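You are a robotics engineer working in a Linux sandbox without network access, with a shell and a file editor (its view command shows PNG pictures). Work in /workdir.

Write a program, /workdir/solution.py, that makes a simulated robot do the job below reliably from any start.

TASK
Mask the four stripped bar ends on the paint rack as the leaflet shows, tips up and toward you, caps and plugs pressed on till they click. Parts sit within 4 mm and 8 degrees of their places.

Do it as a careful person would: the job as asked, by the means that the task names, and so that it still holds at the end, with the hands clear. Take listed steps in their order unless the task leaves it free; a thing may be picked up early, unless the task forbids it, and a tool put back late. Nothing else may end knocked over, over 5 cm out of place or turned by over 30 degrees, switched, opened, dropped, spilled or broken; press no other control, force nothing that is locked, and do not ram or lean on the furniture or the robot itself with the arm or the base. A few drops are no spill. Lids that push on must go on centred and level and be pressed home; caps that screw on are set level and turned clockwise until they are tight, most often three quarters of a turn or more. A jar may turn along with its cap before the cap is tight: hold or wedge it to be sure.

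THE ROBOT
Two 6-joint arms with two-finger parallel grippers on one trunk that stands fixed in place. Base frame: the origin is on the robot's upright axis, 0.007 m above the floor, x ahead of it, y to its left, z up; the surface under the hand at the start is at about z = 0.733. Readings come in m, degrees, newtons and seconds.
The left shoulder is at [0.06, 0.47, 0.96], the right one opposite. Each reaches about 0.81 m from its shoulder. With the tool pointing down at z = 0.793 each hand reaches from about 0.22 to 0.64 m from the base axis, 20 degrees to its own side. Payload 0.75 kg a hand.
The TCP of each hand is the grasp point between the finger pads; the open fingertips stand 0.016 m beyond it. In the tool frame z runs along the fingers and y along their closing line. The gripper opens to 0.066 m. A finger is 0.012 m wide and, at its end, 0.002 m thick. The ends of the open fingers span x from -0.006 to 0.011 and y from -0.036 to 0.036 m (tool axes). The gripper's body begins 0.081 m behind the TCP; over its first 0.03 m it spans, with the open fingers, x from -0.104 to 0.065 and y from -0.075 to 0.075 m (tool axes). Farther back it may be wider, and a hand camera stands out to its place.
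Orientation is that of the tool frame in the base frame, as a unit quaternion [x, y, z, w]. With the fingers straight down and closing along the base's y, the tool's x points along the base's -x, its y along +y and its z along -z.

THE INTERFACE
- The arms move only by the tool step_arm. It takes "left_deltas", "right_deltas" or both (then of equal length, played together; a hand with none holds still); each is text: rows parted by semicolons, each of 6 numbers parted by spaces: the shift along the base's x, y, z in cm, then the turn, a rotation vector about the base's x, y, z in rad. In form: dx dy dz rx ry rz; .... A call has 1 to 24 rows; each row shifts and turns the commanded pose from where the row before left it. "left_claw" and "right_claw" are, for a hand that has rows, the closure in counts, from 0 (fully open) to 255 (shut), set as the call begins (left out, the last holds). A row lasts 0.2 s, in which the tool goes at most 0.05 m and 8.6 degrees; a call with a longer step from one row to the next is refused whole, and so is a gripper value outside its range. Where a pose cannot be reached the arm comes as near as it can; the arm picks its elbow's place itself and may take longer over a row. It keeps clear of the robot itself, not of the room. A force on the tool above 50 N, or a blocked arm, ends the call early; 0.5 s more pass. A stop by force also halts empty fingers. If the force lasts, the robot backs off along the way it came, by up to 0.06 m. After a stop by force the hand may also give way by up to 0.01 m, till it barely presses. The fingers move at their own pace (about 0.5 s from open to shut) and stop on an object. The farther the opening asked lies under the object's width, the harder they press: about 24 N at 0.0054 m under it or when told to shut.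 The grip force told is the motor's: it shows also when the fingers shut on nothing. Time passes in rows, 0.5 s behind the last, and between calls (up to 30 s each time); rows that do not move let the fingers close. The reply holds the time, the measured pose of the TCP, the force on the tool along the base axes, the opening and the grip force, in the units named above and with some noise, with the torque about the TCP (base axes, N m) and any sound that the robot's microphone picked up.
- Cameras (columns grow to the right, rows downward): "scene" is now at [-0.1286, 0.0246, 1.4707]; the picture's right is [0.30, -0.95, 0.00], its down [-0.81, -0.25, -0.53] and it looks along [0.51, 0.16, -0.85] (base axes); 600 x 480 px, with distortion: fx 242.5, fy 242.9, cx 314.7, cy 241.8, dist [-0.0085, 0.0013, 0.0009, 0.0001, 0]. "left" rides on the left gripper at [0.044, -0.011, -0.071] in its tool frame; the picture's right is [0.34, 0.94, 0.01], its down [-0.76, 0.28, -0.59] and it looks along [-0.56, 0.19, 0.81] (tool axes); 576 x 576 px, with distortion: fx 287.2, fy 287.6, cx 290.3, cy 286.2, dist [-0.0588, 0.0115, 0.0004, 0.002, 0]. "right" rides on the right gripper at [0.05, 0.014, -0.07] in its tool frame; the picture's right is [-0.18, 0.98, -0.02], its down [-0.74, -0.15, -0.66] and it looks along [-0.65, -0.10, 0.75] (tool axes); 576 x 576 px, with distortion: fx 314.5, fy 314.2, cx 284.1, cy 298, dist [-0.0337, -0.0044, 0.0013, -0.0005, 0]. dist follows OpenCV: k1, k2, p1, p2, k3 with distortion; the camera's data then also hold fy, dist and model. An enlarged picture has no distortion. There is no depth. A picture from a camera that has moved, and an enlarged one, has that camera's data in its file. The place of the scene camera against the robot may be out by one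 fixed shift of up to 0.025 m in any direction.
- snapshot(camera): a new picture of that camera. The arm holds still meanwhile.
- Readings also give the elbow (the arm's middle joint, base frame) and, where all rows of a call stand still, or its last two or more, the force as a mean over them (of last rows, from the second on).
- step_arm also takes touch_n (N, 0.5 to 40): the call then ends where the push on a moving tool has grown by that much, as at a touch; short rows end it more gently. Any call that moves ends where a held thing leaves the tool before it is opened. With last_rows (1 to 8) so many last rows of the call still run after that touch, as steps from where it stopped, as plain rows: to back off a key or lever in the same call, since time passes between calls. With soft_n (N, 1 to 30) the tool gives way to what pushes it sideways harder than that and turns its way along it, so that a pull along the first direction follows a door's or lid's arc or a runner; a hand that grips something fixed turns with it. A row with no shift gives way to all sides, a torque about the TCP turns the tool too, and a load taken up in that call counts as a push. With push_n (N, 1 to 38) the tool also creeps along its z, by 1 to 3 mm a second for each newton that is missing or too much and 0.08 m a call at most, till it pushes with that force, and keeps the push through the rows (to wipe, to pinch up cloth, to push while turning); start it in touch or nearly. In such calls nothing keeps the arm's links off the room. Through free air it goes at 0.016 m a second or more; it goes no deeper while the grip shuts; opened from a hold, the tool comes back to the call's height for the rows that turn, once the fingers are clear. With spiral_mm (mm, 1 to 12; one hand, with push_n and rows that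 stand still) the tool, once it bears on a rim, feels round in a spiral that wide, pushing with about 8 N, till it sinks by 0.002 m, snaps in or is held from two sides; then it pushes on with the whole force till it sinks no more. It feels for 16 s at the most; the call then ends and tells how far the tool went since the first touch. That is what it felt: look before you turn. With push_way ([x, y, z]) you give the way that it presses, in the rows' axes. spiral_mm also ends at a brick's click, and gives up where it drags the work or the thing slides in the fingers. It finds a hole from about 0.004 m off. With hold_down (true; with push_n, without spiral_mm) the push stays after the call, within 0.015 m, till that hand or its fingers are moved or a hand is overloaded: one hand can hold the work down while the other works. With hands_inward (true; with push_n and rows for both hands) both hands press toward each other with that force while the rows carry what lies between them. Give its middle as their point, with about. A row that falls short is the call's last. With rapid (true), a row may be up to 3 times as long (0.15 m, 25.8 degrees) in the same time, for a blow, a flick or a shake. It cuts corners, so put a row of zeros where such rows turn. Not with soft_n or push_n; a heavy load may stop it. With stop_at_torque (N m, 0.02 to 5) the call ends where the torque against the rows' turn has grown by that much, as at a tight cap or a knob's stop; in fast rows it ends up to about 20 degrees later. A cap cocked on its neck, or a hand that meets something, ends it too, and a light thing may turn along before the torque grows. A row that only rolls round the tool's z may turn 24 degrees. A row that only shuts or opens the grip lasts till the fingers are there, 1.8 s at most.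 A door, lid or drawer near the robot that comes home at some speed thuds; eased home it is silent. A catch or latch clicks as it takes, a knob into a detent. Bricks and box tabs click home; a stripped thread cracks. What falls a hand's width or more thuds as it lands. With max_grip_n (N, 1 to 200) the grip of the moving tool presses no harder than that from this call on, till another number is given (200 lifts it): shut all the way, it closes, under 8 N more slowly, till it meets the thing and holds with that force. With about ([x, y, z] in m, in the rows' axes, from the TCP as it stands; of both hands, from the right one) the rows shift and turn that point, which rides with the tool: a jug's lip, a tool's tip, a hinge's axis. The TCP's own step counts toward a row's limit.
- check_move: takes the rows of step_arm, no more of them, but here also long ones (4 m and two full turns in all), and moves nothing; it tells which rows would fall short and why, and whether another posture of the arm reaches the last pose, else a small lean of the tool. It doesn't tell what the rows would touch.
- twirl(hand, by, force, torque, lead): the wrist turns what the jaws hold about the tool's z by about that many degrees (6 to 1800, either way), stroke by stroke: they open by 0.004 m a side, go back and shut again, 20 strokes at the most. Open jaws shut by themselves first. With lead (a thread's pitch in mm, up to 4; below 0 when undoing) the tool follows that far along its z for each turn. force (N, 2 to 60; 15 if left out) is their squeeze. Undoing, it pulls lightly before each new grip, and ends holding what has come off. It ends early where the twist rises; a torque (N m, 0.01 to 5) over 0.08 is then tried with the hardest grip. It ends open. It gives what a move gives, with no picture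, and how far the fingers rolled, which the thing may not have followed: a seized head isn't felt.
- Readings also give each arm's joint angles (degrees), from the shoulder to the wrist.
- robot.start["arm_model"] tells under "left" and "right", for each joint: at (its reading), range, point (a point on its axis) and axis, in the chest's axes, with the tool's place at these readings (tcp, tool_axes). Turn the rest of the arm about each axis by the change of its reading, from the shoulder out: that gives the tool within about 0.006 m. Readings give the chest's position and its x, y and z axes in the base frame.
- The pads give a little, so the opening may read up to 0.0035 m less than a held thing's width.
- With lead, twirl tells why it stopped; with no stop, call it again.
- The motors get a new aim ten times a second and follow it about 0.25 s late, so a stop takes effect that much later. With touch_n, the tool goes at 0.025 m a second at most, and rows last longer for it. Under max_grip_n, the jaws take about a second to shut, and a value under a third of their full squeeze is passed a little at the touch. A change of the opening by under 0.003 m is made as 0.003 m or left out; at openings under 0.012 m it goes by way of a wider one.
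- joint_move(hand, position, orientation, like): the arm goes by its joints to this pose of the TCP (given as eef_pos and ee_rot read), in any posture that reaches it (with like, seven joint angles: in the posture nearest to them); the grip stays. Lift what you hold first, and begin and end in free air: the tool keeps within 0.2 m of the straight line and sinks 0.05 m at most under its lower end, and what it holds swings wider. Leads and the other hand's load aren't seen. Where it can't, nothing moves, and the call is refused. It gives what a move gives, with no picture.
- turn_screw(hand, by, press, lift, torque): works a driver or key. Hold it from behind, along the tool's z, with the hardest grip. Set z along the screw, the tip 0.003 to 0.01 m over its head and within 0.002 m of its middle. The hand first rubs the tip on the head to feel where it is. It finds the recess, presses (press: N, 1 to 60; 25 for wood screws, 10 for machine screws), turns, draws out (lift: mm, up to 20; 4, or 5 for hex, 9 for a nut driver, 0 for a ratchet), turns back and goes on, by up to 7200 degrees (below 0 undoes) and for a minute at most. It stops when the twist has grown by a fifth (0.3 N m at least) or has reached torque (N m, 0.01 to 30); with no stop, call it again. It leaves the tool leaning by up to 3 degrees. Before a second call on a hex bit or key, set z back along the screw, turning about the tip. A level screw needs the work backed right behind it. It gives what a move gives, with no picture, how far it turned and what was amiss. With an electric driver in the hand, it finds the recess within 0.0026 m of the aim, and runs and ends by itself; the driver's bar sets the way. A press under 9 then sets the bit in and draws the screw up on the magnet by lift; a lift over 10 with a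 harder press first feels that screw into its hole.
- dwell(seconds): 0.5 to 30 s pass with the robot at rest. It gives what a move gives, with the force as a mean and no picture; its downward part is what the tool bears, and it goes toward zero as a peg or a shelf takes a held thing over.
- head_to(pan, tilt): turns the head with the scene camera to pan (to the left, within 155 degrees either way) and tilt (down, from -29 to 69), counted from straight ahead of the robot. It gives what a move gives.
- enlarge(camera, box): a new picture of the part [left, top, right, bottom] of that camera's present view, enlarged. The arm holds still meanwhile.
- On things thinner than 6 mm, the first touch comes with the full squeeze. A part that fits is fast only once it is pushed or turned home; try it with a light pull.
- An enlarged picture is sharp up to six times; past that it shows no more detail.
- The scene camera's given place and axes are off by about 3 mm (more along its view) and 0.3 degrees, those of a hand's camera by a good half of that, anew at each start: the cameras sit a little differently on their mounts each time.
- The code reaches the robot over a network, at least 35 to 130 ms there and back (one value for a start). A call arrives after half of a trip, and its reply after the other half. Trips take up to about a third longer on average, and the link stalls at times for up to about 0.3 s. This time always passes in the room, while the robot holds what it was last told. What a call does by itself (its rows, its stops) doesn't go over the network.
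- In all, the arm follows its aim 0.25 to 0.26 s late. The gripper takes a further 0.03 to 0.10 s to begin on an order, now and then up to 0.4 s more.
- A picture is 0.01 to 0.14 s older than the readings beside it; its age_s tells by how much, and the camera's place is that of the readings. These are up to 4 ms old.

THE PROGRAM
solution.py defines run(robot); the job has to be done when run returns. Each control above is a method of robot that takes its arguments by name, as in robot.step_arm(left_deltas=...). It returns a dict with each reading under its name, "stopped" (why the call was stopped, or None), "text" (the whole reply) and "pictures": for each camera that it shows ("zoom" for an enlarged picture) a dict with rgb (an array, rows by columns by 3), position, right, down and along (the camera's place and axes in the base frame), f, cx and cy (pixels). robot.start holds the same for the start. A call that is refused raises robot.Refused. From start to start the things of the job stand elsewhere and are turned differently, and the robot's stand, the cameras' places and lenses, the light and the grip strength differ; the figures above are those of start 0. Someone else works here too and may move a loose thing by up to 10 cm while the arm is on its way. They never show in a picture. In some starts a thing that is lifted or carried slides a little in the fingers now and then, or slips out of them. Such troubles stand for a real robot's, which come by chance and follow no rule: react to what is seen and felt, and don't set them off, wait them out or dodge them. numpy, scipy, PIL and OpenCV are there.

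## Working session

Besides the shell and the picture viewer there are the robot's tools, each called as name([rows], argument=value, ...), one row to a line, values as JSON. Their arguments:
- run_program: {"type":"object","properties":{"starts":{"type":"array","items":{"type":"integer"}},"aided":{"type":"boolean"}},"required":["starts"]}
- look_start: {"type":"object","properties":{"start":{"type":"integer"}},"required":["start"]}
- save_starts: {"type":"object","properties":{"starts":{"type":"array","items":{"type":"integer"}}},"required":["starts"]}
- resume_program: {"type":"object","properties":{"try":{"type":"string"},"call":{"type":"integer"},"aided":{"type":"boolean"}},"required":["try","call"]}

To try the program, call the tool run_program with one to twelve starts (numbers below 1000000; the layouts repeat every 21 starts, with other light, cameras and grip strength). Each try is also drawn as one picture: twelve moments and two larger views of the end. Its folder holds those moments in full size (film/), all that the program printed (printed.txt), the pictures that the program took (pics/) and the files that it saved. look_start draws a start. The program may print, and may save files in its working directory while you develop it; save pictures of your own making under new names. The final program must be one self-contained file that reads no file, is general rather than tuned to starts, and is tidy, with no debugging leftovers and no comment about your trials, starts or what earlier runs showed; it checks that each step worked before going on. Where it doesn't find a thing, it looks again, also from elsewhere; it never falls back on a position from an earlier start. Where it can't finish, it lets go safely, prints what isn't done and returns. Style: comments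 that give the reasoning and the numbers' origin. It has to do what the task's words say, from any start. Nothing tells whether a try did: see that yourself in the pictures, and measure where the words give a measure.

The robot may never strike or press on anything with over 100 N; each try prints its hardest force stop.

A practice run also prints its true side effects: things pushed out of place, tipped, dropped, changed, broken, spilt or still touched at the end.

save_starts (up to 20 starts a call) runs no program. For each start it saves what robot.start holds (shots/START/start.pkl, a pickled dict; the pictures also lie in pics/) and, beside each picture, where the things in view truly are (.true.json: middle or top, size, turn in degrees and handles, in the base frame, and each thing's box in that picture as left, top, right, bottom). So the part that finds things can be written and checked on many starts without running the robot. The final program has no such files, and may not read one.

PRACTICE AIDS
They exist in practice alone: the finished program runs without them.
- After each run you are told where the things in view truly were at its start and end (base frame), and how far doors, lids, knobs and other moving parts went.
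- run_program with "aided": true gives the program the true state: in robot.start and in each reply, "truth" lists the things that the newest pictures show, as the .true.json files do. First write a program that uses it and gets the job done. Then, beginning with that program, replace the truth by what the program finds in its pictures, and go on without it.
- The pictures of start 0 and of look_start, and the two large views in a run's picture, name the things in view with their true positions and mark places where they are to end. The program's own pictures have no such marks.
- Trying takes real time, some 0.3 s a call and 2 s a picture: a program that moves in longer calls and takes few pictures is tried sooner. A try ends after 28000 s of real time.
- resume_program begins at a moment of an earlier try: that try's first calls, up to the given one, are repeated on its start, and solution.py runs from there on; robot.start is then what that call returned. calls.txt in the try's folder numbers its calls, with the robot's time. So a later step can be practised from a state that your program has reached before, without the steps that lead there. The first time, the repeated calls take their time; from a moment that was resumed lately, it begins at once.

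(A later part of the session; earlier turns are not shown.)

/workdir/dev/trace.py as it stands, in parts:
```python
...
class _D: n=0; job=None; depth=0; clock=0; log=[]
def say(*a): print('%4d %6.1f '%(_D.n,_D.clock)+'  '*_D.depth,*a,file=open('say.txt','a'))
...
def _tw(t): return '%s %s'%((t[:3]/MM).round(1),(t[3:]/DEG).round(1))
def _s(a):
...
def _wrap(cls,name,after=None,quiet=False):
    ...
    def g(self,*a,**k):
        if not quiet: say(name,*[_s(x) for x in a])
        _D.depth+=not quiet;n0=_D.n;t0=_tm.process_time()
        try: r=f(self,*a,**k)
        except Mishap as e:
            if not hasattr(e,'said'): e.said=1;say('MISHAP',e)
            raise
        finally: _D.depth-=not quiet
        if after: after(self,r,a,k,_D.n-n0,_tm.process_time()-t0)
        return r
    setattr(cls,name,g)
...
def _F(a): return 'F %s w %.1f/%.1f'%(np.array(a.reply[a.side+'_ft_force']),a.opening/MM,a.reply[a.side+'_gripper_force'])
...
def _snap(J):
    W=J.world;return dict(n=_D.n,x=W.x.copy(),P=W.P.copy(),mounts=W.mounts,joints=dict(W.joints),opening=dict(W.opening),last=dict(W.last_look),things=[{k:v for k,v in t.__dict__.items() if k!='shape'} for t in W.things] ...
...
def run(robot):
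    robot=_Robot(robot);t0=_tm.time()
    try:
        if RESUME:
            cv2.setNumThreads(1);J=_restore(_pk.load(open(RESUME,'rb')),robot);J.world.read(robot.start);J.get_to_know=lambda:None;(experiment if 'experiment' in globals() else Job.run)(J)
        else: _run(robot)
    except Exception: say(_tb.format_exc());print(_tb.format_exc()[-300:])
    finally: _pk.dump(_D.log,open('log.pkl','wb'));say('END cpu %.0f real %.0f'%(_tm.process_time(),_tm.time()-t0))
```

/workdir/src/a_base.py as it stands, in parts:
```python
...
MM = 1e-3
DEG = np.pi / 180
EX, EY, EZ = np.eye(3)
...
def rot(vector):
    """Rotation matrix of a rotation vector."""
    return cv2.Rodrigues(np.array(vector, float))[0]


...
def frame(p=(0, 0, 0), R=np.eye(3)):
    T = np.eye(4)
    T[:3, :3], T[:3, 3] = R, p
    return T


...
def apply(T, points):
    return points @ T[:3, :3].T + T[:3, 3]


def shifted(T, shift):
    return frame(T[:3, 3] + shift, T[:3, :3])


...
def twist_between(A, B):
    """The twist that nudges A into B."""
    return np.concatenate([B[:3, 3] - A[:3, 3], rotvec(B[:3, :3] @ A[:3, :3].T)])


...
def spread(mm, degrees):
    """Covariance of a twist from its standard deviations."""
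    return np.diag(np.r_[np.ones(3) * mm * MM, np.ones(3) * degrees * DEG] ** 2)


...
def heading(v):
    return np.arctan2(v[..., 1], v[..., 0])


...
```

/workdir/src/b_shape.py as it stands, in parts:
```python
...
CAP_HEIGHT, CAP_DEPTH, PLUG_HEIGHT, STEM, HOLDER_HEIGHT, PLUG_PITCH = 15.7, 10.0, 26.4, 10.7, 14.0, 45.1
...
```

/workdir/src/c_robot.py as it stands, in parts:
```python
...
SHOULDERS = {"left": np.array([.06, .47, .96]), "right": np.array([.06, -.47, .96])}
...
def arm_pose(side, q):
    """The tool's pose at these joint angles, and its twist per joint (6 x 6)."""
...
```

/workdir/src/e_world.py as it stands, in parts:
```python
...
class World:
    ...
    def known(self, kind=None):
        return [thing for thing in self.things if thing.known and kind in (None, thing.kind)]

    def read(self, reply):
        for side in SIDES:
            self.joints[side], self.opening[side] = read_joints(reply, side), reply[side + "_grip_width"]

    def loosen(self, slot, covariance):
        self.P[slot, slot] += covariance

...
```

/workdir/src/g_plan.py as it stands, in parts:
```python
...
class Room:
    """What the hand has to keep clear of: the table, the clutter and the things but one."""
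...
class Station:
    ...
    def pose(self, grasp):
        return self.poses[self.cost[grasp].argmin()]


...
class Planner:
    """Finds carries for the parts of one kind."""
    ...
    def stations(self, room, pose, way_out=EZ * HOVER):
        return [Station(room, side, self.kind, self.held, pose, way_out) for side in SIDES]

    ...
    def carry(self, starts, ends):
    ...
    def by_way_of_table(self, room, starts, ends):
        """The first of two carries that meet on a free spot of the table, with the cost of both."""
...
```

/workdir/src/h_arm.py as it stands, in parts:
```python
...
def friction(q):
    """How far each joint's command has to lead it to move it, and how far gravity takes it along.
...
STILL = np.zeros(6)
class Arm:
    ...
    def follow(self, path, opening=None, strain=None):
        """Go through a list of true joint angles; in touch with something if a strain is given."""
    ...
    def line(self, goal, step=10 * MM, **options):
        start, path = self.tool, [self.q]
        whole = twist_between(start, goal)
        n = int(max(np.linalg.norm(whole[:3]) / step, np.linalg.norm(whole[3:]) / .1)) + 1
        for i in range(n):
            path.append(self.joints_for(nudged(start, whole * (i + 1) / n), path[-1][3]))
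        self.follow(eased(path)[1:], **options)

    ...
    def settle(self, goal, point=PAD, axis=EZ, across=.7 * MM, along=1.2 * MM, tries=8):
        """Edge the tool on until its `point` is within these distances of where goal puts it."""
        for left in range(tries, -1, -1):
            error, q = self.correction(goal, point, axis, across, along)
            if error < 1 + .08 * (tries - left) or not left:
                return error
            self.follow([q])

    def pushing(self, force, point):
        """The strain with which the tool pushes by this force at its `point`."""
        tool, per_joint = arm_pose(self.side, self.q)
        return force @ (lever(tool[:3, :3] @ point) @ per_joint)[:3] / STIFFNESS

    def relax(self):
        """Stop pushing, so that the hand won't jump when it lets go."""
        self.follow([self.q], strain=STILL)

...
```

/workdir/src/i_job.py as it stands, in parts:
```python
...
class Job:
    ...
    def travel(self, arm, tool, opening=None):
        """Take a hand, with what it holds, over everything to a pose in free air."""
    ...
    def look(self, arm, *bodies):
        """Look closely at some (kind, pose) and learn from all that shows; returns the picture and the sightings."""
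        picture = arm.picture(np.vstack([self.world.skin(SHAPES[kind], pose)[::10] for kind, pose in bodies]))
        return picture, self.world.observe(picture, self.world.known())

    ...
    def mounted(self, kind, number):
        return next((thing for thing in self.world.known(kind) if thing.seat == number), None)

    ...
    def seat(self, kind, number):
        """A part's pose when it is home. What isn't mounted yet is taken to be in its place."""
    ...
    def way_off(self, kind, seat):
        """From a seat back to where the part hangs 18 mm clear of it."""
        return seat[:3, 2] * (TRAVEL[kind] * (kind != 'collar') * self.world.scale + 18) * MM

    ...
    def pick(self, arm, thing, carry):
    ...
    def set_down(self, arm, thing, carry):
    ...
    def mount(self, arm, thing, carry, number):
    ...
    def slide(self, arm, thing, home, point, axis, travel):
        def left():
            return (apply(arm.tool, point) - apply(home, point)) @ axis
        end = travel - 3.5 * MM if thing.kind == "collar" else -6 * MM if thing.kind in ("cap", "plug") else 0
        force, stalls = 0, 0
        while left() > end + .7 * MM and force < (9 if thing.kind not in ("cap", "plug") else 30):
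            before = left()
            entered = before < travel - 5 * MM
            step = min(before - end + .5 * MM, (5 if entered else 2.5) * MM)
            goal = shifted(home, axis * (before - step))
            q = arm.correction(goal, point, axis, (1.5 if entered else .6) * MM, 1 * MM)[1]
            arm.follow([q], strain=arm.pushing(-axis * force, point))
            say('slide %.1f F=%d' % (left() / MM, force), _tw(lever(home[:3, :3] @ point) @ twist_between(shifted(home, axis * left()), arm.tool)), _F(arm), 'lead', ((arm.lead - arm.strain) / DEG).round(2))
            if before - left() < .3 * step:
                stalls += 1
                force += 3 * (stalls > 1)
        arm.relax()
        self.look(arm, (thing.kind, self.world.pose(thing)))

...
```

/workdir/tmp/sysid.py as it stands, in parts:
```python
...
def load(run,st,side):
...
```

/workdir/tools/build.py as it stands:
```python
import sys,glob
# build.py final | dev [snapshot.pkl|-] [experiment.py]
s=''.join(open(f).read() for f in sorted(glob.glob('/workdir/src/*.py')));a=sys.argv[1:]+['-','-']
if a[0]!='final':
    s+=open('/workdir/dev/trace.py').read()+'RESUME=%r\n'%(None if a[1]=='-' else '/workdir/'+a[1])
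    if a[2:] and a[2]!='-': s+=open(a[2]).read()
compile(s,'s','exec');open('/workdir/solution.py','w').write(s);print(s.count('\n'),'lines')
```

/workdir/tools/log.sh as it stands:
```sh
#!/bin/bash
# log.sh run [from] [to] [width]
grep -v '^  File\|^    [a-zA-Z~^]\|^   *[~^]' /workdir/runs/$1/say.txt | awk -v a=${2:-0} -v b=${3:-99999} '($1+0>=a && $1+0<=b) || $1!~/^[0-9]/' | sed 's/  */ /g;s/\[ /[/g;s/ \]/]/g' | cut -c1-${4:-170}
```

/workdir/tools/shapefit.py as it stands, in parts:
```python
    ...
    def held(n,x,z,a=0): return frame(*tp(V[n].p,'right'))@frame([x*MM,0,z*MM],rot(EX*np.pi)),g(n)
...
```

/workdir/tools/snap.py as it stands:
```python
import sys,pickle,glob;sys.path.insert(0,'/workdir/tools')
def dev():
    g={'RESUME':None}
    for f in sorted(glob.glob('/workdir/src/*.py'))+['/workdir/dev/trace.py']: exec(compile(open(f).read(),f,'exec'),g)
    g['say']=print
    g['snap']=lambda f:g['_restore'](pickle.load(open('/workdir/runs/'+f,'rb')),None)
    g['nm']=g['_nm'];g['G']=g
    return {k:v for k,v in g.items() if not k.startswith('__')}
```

View /workdir/tmp/m.png

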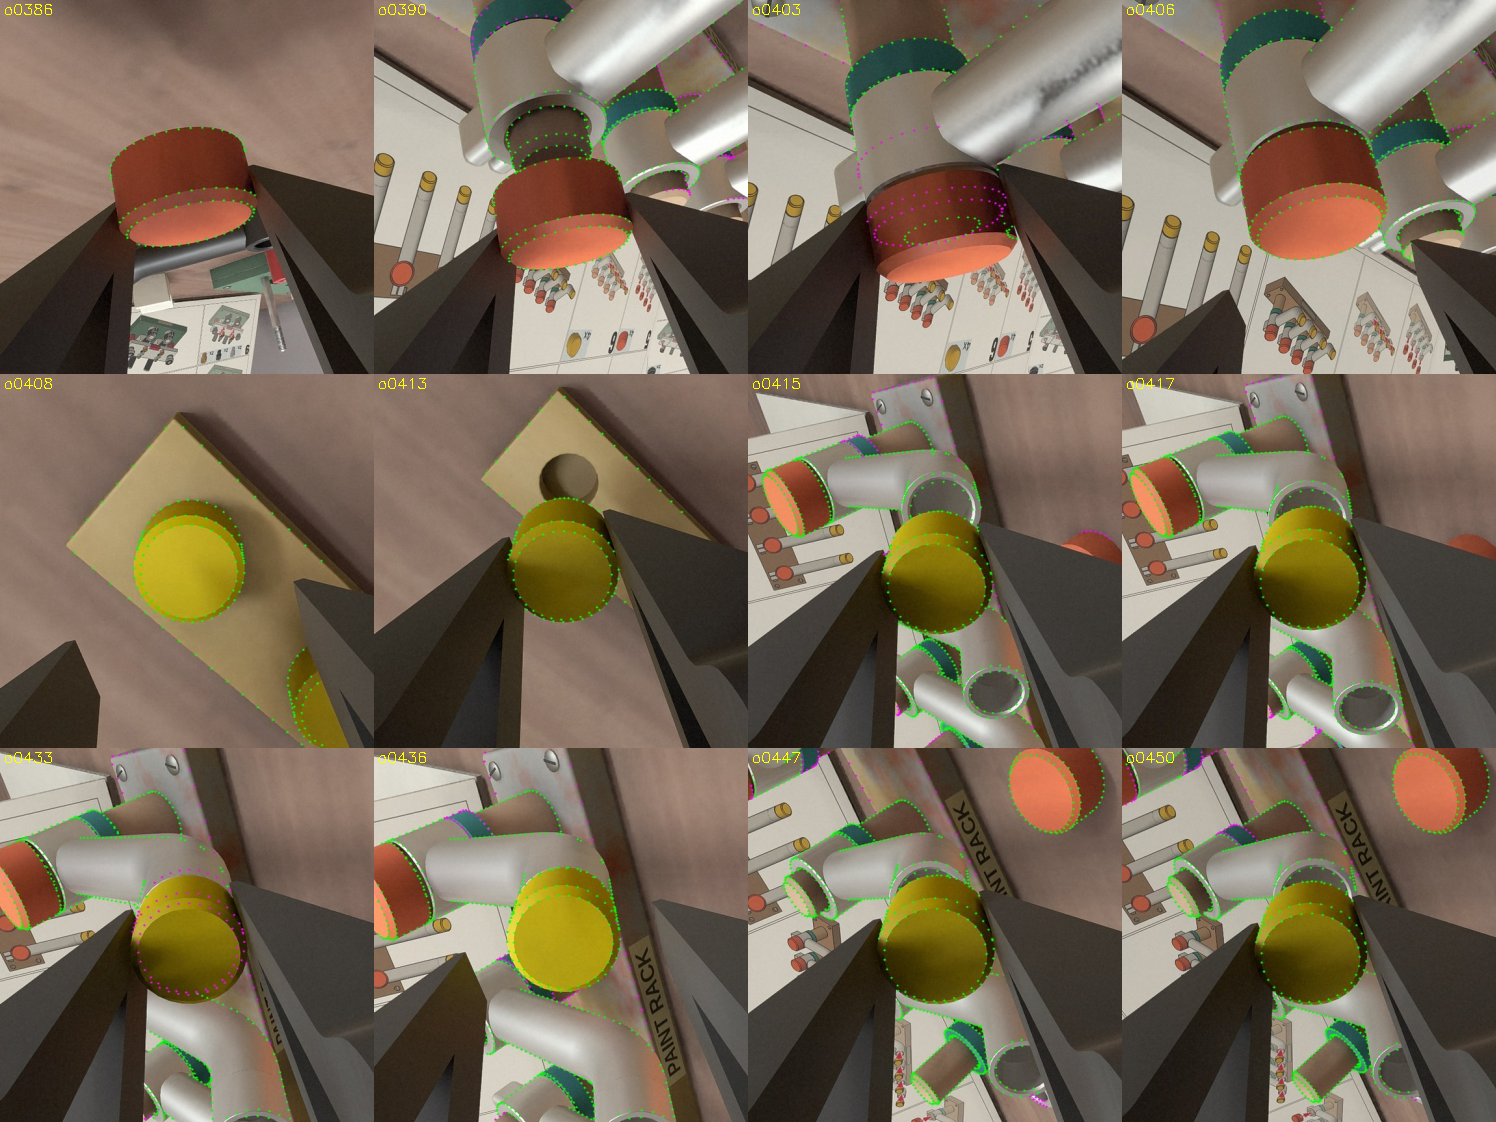

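```bash
cd /workdir && python - <<'E'
p='/workdir/src/i_job.py';s=open(p).read()
s=s.replace('''else -6 * MM if thing.kind in ("cap", "plug") else 0''','''else 2.5 * MM if thing.kind == "cap" else 0''')
open(p,'w').write(s)
p='/workdir/dev/trace.py';s=open(p).read()
s=s.replace("    finally: _pk.dump(_D.log","    finally:\n        if _D.job and _D.job.clutter: _pk.dump(_snap(_D.job),open('s%04d.pkl'%_D.n,'wb'))\n        _pk.dump(_D.log")
open(p,'w').write(s)
E
cat > tmp/x1.py <<'E'
def experiment(J):
    W=J.world
    for b in W.known('bar'):
        if b.seat is not None: W.loosen(b.slot,spread(.3,2))
    kind='cap';a=J.arms['right']
    for n in (2,1):
        room=Room(W,J.clutter);P=Planner(room,kind);seat=J.seat(kind,n);en=P.stations(room,seat,J.way_off(kind,seat))
        c,t=min(((P.carry(P.stations(Room(W,J.clutter,t),W.pose(t)),en),t) for t in W.known(kind) if t.seat is None),key=lambda e:e[0].cost)
        if not c.side:
            t=max((t for t in W.known(kind) if t.seat is None),key=lambda t:W.pose(t)[1,3]);R=Room(W,J.clutter,t)
            c=P.by_way_of_table(R,P.stations(R,W.pose(t)),en);J.pick(J.arms[c.side],t,c);J.set_down(J.arms[c.side],t,c);c=P.carry(P.stations(R,W.pose(t)),en)
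        say('PLAN',_s(c))
        J.pick(J.arms[c.side],t,c);J.mount(J.arms[c.side],t,c,n)
        top=apply(W.pose(t),EZ*CAP_HEIGHT*W.scale*MM);tip=np.array([10,0,15.7])*MM
        R=rot(EZ*heading(top-SHOULDERS['right']))@rot(EY*(180-30)*DEG);T=frame(top-R@tip,R)
        J.travel(a,shifted(T,EZ*.02),0.);a.line(shifted(T,EZ*.004));a.settle(shifted(T,EZ*.003),tip,EZ,1*MM,2*MM);a.line(T,strain=STILL)
        for F in range(2,42,2):
            a.follow([a.q],strain=a.pushing(-EZ*F,tip));say('press',F,((apply(a.tool,tip)-top)/MM).round(1),_F(a),((a.lead-a.strain)/DEG).round(2))
            if 'snap' in a.reply['text'] or 'click' in a.reply['text']: break
        a.relax();a.line(shifted(T,EZ*.03),opening=.04);J.look(a,('cap',W.pose(t)))
E
python tools/build.py dev runs/012_start3/s0377.pkl tmp/x1.py
```

```text
1747 lines
```

resume_program(try="012_start3", call=377)

```text
start 3: the program ran to its end; ended at 686 s after 106 calls; force stops 0; side effects: none; picture: runs/014_start3/film.png
truly, at the start (base frame, m): wooden spindle middle [0.352, 0.179, 0.784], turned -127.0 degrees; masking collar middle [0.418, -0.23, 0.754], turned 101.0 degrees; stripped bar end middle [0.593, 0.113, 0.769], turned 178.0 degrees; wooden spindle middle [0.496, -0.209, 0.784], turned 159.0 degrees; masking collar middle [0.495, -0.028, 0.754], turned -85.0 degrees; stripped bar end middle [0.584, 0.037, 0.769], turned 164.0 degrees; wooden spindle middle [0.449, -0.447, 0.784], turned 128.0 degrees; masking collar middle [0.361, -0.317, 0.754], turned -163.0 degrees; stripped bar end middle [0.508, -0.291, 0.769], turned -171.0 degrees; wooden spindle middle [0.405, -0.054, 0.784], turned 26.0 degrees; masking collar middle [0.393, 0.136, 0.754], turned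 161.0 degrees; stripped bar end middle [0.491, -0.363, 0.769], turned 164.0 degrees; masking cap middle [0.418, 0.229, 0.757], turned 86.0 degrees; masking plug middle [0.345, -0.026, 0.767], turned -173.0 degrees; masking cap middle [0.524, 0.165, 0.757], turned 59.0 degrees; masking plug middle [0.339, -0.069, 0.767], turned 142.0 degrees
truly, at the end (base frame, m): wooden spindle middle [0.607, -0.034, 0.8], turned -162.0 degrees; masking collar middle [0.581, -0.206, 0.799], turned 145.0 degrees; stripped bar end middle [0.557, -0.085, 0.822], turned 171.0 degrees; wooden spindle middle [0.59, -0.149, 0.801], turned -173.0 degrees; masking collar middle [0.598, -0.091, 0.799], turned -117.0 degrees; stripped bar end middle [0.584, 0.037, 0.769], turned 164.0 degrees; wooden spindle middle [0.598, -0.091, 0.801], turned -53.0 degrees; masking collar middle [0.59, -0.149, 0.799], turned -104.0 degrees; stripped bar end middle [0.549, -0.142, 0.822], turned 171.0 degrees; wooden spindle middle [0.581, -0.206, 0.801], turned 20.0 degrees; masking collar middle [0.607, -0.034, 0.799], turned 138.0 degrees; stripped bar end middle [0.54, -0.2, 0.822], turned 171.0 degrees; masking cap middle [0.589, -0.148, 0.834], turned 38.0 degrees; masking plug middle [0.345, -0.026, 0.767], turned -173.0 degrees; masking cap middle [0.524, 0.165, 0.757], turned 59.0 degrees; masking plug middle [0.339, -0.069, 0.767], turned 142.0 degrees
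```

```bash
cd /workdir && tools/log.sh 014_start3 0 999 400 | grep -v "travel\|pick \|mount \| line\|settle" | sed 's/see.*\(MISS [^ ]*\) wob [^|]*/\1/;s/see.*wob [^|]*/see/;s/lead.*//' | cut -c1-170
```

```text
 377 0.0 PLAN carry(right 1.7 pitch 40 from [0.46 0.096 0.749] to [0.6 -0.092 0.824])
 379 537.9 see
 384 545.3 grip 27.7 F [-9.2 -12.2 4.3] w 29.6/6.1
 386 547.7 see| cap1 moved [0. -0.1 0.4] [-0.2 0.3 0.2]
 388 551.2 see| cap1 moved [-0.1 -0.1 0.2] [0. 0. -0.] | bar0 moved [-0.1 0.2 1.3] [-0.2 -2.4 0.7]
 390 553.1 see| cap1 moved [0.1 0. -0.2] [0. 0.1 -0.]
 394 558.0 slide 7.7 F=0 [0. -0.7 -0.] [-0.3 0.6 0.1] F [-2.4 -2.1 5.1] w 30.0/6.5 
 395 559.2 slide 3.9 F=0 [-1.2 0.1 -0.] [0.2 0.2 0.6] F [7.3 5.9 2.9] w 30.0/6.8 
 396 560.3 slide 3.3 F=0 [0.1 0.2 -0.] [0.3 -0.2 0.3] F [4.7 3.4 5.4] w 30.0/7.1 
 397 561.5 slide 3.0 F=0 [-0.1 0.3 -0.] [0.2 -0.2 0.4] F [2. 1.9 2.] w 30.0/6.8 
 399 562.7 see| cap1 moved [0.1 0. -0.2] [0. 0.1 -0.]
 400 564.0 grip 40.7 F [-0.4 -0.8 3.7] w 41.2/0.0
 402 566.0 see| cap1 moved [-0.2 0.1 2.3] [-0.3 0.1 -0.]
 414 582.6 press 2 [0.7 -0.5 -0.] F [-9.3 -7. 5.2] w 0.0/12.0 [0.01 0.96 -0.06 0.2 0.03 -0.09]
 415 583.8 press 4 [0.2 -1. -0.1] F [-4.8 -3.5 6.2] w 0.0/12.0 [-0. 0.95 0.05 0.05 -0.3 -0.04]
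 416 584.9 press 6 [0.1 -1.5 -0.2] F [7.5 4. 10.7] w 0.0/12.4 [-0.01 1. -0.06 0.16 -0.03 -0.04]
 417 586.1 press 8 [-0.3 -2.1 -0.2] F [12.9 8.9 12.1] w 0.0/12.0 [-0.05 1.07 -0.17 0.28 -0.06 -0.14]
 418 587.3 !! None ['heard: snap']
 418 587.3 press 10 [-1.7 -2.7 -0.9] F [1.3 1.1 11.6] w 0.0/11.8 [-0.05 1. -0.07 0.11 -0.42 -0.01]
 421 590.6 see| cap1 moved [-1.1 -0.3 0.4] [0. -0.1 0.2]
 424 601.1 see
 428 607.5 grip 27.7 F [-3.3 3.1 5.3] w 29.8/5.7
 430 609.9 see| cap0 moved [-0.1 -0.1 0.6] [0.9 0.7 -0.]
 430 609.9 set_down left cap0 carry(left 2.4 pitch 0 from [0.42 0.228 0.749] to [0.41 0.09 0.749])
 432 612.8 see| cap0 moved [-0. -0. 0.1] [0.3 0. -0.]
 435 617.4 grip 40.7 F [-10.5 12. 3.1] w 40.8/0.1
 436 619.8 PLAN carry(right 1.3 pitch 32 from [0.412 0.087 0.749] to [0.591 -0.149 0.823])
 439 630.0 see
 443 636.4 grip 27.7 F [-2.6 -6. 4.6] w 29.6/5.7
 445 638.9 see| cap0 moved [-0.3 -0.1 0.5] [-0.1 0.1 0.1]
 447 642.4 see| cap0 moved [-0.1 -0. 0.2] [-0. 0. 0.]
 449 644.6 see| cap0 moved [0.1 0. -0.2] [0. 0.1 -0.]
 457 654.2 slide 10.3 F=0 [0.5 1.3 0.] [0.2 0.1 0.2] F [1. 0.5 4.3] w 30.4/6.7 
 458 655.3 slide 9.4 F=0 [0.8 0.3 0.] [-0.1 0.1 0.1] F [-3.4 -2.3 1.9] w 30.4/7.5 
 459 656.5 slide 8.2 F=0 [-0. -0.2 -0.] [-0.2 0.3 0.1] F [-1.9 -2.3 3.6] w 30.4/7.4 
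 460 657.7 slide 7.0 F=0 [-0.1 -0.2 -0.] [-0.3 0.4 0.1] F [-8.5 -6.5 2.6] w 30.4/6.8 
 461 658.9 slide 5.0 F=0 [-0.4 -0.5 -0.] [-0.4 0.6 0.1] F [-8.3 -5.9 3.7] w 30.4/6.7 
 462 660.0 slide 3.7 F=0 [-0.4 -0.4 -0.] [-0.4 0.6 0.1] F [-5.7 -3.8 4.] w 30.4/7.2 
 463 661.2 slide 2.4 F=0 [1.6 0.9 0.] [0.3 -0.5 0.1] F [13.1 6.8 5.1] w 30.4/7.0 
 465 662.4 see| cap0 moved [0.1 0. -0.2] [0. 0.4 -0.]
 466 664.4 grip 40.7 F [5.6 3.1 0.3] w 40.2/0.1
 468 666.3 see| cap0 moved [-0.4 0.2 2.] [-0.3 0.5 -0.]
 474 675.1 press 2 [-0.3 0.5 0.6] F [-10.3 -7.4 3.4] w 0.0/14.8 [-0. 0.94 -0.05 0.04 0.02 -0.]
 475 676.5 press 4 [-0.3 0.5 0.6] F [7.3 3.1 8.] w 0.0/15.1 [0. 0.92 -0.03 -0. 0. -0.]
 476 677.7 press 6 [-0.6 0.2 0.5] F [6.2 4.2 8.7] w 0.0/15.1 [0.01 0.93 -0.02 -0.01 -0.1 0.]
 477 678.9 press 8 [-1. -0.3 0.3] F [6.9 4.6 10.7] w 0.0/15.7 [0. 0.95 -0.07 0.09 -0.13 -0.02]
 478 680.0 press 10 [-1.5 -0.4 -0.1] F [17.5 10.2 14.1] w 0.0/14.5 [-0.01 0.91 -0.02 -0.02 -0.17 -0.02]
 479 681.2 press 12 [-2.1 -1. -0.1] F [13.3 8.8 14.5] w 0.0/14.8 [0.02 0.95 -0.02 -0.02 -0.24 0.07]
 480 682.4 !! None ['heard: snap']
 480 682.4 press 14 [-3.3 -1.8 -0.1] F [8.1 4.9 11.7] w 0.0/15.2 [0.04 1. -0.01 -0.16 -0.5 0.15]
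 483 685.8 see
 483 685.8 END cpu 4 real 189
```

```bash
cd /workdir
cat > tmp/x1.py <<'E'
def experiment(J):
    W=J.world;a=J.arms['right'];t=J.mounted('cap',1)
    for opt in ({},{'soft_n':30}):
        top=apply(W.pose(t),EZ*CAP_HEIGHT*W.scale*MM);tip=np.array([10,0,15.7])*MM
        R=rot(EZ*heading(top-SHOULDERS['right']))@rot(EY*(180-30)*DEG);T=frame(top-R@tip,R)
        J.travel(a,shifted(T,EZ*.02),.012);a.line(shifted(T,EZ*.004));a.line(T,strain=STILL);q=a.q;r=a.robot
        class P:
            def step_arm(s,**k): return r.step_arm(**k,**opt)
        a.robot=P()
        try:
          for F in range(4,42,4):
            a.follow([q],strain=a.pushing(-EZ*F,tip));say('press',F,((apply(a.tool,tip)-top)/MM).round(1),_F(a),((a.lead)/DEG).round(1),_tw(twist_between(a.tool,arm_pose('right',a.q+a.lead-friction(a.q)[1])[0])))
          a.relax()
        except Mishap as e: say(e)
        a.robot=r
        a.line(shifted(T,EZ*.03),opening=.04);J.look(a,('cap',W.pose(t)))
E
python tools/build.py dev runs/014_start3/s0483.pkl tmp/x1.py
```

```text
1743 lines
```

resume_program(try="014_start3", call=483)

```text
start 3: the program ran to its end; ended at 721 s after 27 calls; force stops 2, the hardest at 50 N; side effects: none; picture: runs/015_start3/film.png
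truly, at the start (base frame, m): wooden spindle middle [0.352, 0.179, 0.784], turned -127.0 degrees; masking collar middle [0.418, -0.23, 0.754], turned 101.0 degrees; stripped bar end middle [0.593, 0.113, 0.769], turned 178.0 degrees; wooden spindle middle [0.496, -0.209, 0.784], turned 159.0 degrees; masking collar middle [0.495, -0.028, 0.754], turned -85.0 degrees; stripped bar end middle [0.584, 0.037, 0.769], turned 164.0 degrees; wooden spindle middle [0.449, -0.447, 0.784], turned 128.0 degrees; masking collar middle [0.361, -0.317, 0.754], turned -163.0 degrees; stripped bar end middle [0.508, -0.291, 0.769], turned -171.0 degrees; wooden spindle middle [0.405, -0.054, 0.784], turned 26.0 degrees; masking collar middle [0.393, 0.136, 0.754], turned 161.0 degrees; stripped bar end middle [0.491, -0.363, 0.769], turned 164.0 degrees; masking cap middle [0.418, 0.229, 0.757], turned 86.0 degrees; masking plug middle [0.345, -0.026, 0.767], turned -173.0 degrees; masking cap middle [0.524, 0.165, 0.757], turned 59.0 degrees; masking plug middle [0.339, -0.069, 0.767], turned 142.0 degrees
truly, at the end (base frame, m): wooden spindle middle [0.607, -0.034, 0.8], turned -162.0 degrees; masking collar middle [0.581, -0.206, 0.799], turned 145.0 degrees; stripped bar end middle [0.557, -0.085, 0.822], turned 171.0 degrees; wooden spindle middle [0.59, -0.149, 0.801], turned -170.0 degrees; masking collar middle [0.598, -0.091, 0.799], turned -117.0 degrees; stripped bar end middle [0.584, 0.037, 0.769], turned 164.0 degrees; wooden spindle middle [0.598, -0.091, 0.801], turned -53.0 degrees; masking collar middle [0.59, -0.149, 0.799], turned -101.0 degrees; stripped bar end middle [0.549, -0.145, 0.822], turned 175.0 degrees; wooden spindle middle [0.581, -0.206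, 0.801], turned 20.0 degrees; masking collar middle [0.607, -0.034, 0.799], turned 138.0 degrees; stripped bar end middle [0.54, -0.2, 0.822], turned 171.0 degrees; masking cap middle [0.589, -0.149, 0.834], turned 41.0 degrees; masking plug middle [0.345, -0.026, 0.767], turned -173.0 degrees; masking cap middle [0.524, 0.165, 0.757], turned 59.0 degrees; masking plug middle [0.339, -0.069, 0.767], turned 142.0 degrees
```

```bash
cd /workdir && tools/log.sh 015_start3 0 999 400 | sed 's/see.*\(MISS [^ ]*\) wob [^|]*/\1/;s/see.*wob [^|]*/see/;s/lead.*//' | cut -c1-230; python - <<'E'
import json,glob,numpy as np
for s in range(20):
    f=sorted(glob.glob(f'/workdir/shots/{s}/pics/*scene*.true.json'))[0];d=json.load(open(f));d=d if isinstance(d,list) else d.get('things',d)
    z={}
    for t in d: z.setdefault(t['name'].split()[-1],[]).append(round((t.get('middle') or t.get('top'))[2]*1000))
    print(s,{k:(min(v),max(v)) for k,v in z.items() if max(v)-min(v)>1},end='; ')
E
```

```text
 484 687.4 travel right [0.591 -0.149 0.879] [-0. 0.6 -0.3] [-0.1 0.1 -0.1] q [31. 40. 69. -0. 41. 0.] cpu 0.0
 485 689.2 line [0.5912 -0.1487 0.863] [-0.4 -0.2 -0.3] [0.2 -0.3 -0.] F [4.1 3.2 5.] w 12.0/0.0
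 486 690.8 line [0.5912 -0.1487 0.859] [-0.2 -0.4 -0.4] [0.1 -0.1 -0.1] F [-17.3 -10.5 0.8] w 12.0/0.0
 487 692.0 press 4 [-0.4 -0.8 -0.6] F [-4.4 -1.5 5.4] w 12.0/0.3 [0.1 1.5 0.4 -0.1 0.5 0.2] [-1.2 -0.2 -1.1] [-0.4 0.2 0.]
 488 693.1 press 8 [-0.8 -1.4 -0.7] F [-3.6 -3. 8.7] w 12.0/0.4 [0.2 2. 0.8 -0.1 0.7 0.1] [-5.2 -0.9 -10.1] [-1. 1.2 0.2]
 489 694.3 press 12 [-1.6 -1.9 -0.9] F [21.3 12.1 16.1] w 12.0/0.1 [0.2 2.7 1.2 -0.1 1.5 0.1] [-10.6 -4.1 -21.8] [-2. 2.9 0.2]
 490 695.5 press 16 [-1.9 -2.2 -0.7] F [1.9 0.1 15.] w 12.0/0.1 [0.2 3.6 0.8 0. 1.9 0.] [-11.4 -4.6 -28.7] [-2.4 3.7 0.2]
 491 696.7 press 20 [-2.3 -2.4 -0.6] F [13.2 7.7 19.5] w 12.0/0.3 [0.2 4.1 1.3 0.2 2.2 -0.] [-15.6 -6.8 -37.6] [-2.9 4.8 0.2]
 492 697.8 press 24 [-2.9 -2.8 -0.5] F [16. 9.3 21.9] w 12.0/0.2 [0.2 4.6 1.7 0.2 2.4 -0.1] [-19.6 -9.3 -46.3] [-3.6 5.9 0.2]
 493 699.0 press 28 [-3.1 -3.1 -0.4] F [13.9 7.1 25.1] w 12.0/0.3 [0.1 5.2 2.2 0.4 2.8 -0.1] [-24. -11.8 -54.8] [-4.2 7.1 0.2]
 494 700.2 press 32 [-3.5 -3.5 -0.3] F [29.9 18.3 30.6] w 12.0/0.5 [0. 5.7 2.5 0.3 3.2 0.] [-27.8 -15.3 -63.2] [-4.9 8.2 -0.]
 495 701.4 !! stopped in row 3 (right hand): the force on the tool passed its limit at 50 N (the readings are from after the stop); the commanded pose is now the measured one ['stops so far: 1, the hardest at 50 N', 'stopped in ro
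 495 701.4 the right arm was stopped in row 3 (right hand): the force on the tool passed its limit at 50 N (the readings are from after the stop); the commanded pose is now the measured one
 496 703.6 !! None ['stops so far: 1, the hardest at 50 N']
 496 703.6 line [0.5912 -0.1487 0.889] [3.7 1.6 11.9] [0.4 -1.1 -0.2] F [-1.5 -1.4 -8.3] w 40.0/0.0
 497 703.6 see
 498 705.4 !! None ['stops so far: 1, the hardest at 50 N']
 498 705.4 travel right [0.591 -0.149 0.879] [0.3 -0.9 1.1] [0.2 -0.2 -0.1] q [31. 39. 70. -0. 40. -0.] cpu 0.0
 499 707.2 !! None ['stops so far: 1, the hardest at 50 N']
 499 707.2 line [0.591 -0.1489 0.8631] [-0.1 -0. -0.5] [-0.1 -0.1 0.2] F [5.1 1.5 4.5] w 12.0/0.1
 500 708.8 !! None ['stops so far: 1, the hardest at 50 N']
 500 708.8 line [0.591 -0.1489 0.8591] [-1.6 0.3 -0.5] [-0.1 0.5 0.4] F [-2.9 -0.3 4.6] w 12.0/0.0
 501 710.0 !! None ['stops so far: 1, the hardest at 50 N']
 501 710.0 press 4 [-2.4 -0.1 -0.6] F [-4.8 -3.3 4.6] w 12.0/0.5 [0. 1.4 0.5 -0.2 0.2 0.1] [-1.2 -0.4 -1.3] [-0.4 0.2 0.1]
 502 711.1 !! None ['stops so far: 1, the hardest at 50 N']
 502 711.1 press 8 [-2.8 -0.4 -0.9] F [17.2 9.8 11.1] w 12.0/0.3 [0.1 2. 1.2 -0.1 0.6 0.2] [-6.8 -2.4 -12.3] [-1.2 1.6 0.1]
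 503 712.3 !! None ['stops so far: 1, the hardest at 50 N']
 503 712.3 press 12 [-3.3 -0.8 -0.9] F [11.6 6. 13.2] w 12.0/0.7 [0.1 2.6 1.6 -0.1 1. 0.2] [-10.5 -4.6 -21.3] [-1.9 2.7 0.1]
 504 713.5 !! None ['stops so far: 1, the hardest at 50 N']
 504 713.5 press 16 [-3.4 -1.2 -0.8] F [9.4 6.8 16.9] w 12.0/0.1 [0.1 3.4 1.5 -0.5 1.5 0.6] [-12.8 -7.2 -31.] [-2.7 3.8 -0.1]
 505 714.7 !! None ['stops so far: 1, the hardest at 50 N']
 505 714.7 press 20 [-4.3 -1.8 -0.7] F [9.6 5.4 18.6] w 12.0/0.7 [0.2 4. 2. -0.3 1.6 0.5] [-17.1 -8.3 -39.8] [-3.2 4.8 0.]
 506 715.9 !! None ['stops so far: 1, the hardest at 50 N']
 506 715.9 press 24 [-4.7 -2. -0.7] F [21.5 11.8 22.7] w 12.0/0.2 [0.1 4.5 2.8 0.2 2. 0.1] [-23.1 -12.1 -50.6] [-3.8 6.4 0.1]
 507 717.1 !! None ['stops so far: 1, the hardest at 50 N']
 507 717.1 press 28 [-5. -2.4 -0.7] F [30.6 18.9 26.5] w 12.0/0.4 [-0. 5.1 3.2 -0.1 2.4 0.2] [-26.5 -16.2 -58.9] [-4.7 7.5 -0.1]
 508 718.3 !! stopped in row 3 (right hand): the force on the tool passed its limit at 50 N (the readings are from after the stop); the commanded pose is now the measured one ['stops so far: 2, the hardest at 50 N', 'stopped in ro
 508 718.3 the right arm was stopped in row 3 (right hand): the force on the tool passed its limit at 50 N (the readings are from after the stop); the commanded pose is now the measured one
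 509 720.5 !! None ['stops so far: 2, the hardest at 50 N']
 509 720.5 line [0.591 -0.1489 0.8891] [4. 1.4 12.5] [0.6 -1. -0.1] F [-0.5 -1.6 -7.9] w 40.0/0.1
 510 720.5 see
 510 720.5 END cpu 1 real 49Traceback (most recent call last):
  File "<stdin>", line 5, in <module>
TypeError: 'NoneType' object is not subscriptable
```

```bash
cd /workdir && ls && wc -l src/*.py dev/*.py tools/*.py && ls runs
```

```text
data
dev
pics
runs
shots
solution.py
src
start0
tmp
tools
   103 src/a_base.py
   152 src/b_shape.py
    81 src/c_robot.py
   172 src/d_picture.py
   271 src/e_world.py
   163 src/f_search.py
   277 src/g_plan.py
   169 src/h_arm.py
   245 src/i_job.py
    46 dev/ctl.py
    55 dev/kin.py
    93 dev/trace.py
    31 tools/boxfit.py
     7 tools/build.py
    41 tools/errfit.py
     6 tools/lib.py
    12 tools/mont.py
    25 tools/rect.py
    72 tools/sfm.py
    84 tools/shapefit.py
     8 tools/snap.py
    20 tools/util.py
  2133 total
003_start0
004_start21
005_start0
005_start1
005_start2
005_start3
005_start4
005_start5
005_start6
005_start7
005_start8
005_start9
006_start4
006_start7
007_start4
008_start4
009_start4
010_start3
010_start4
011_start3
012_start3
013_start3
014_start3
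015_start3
```

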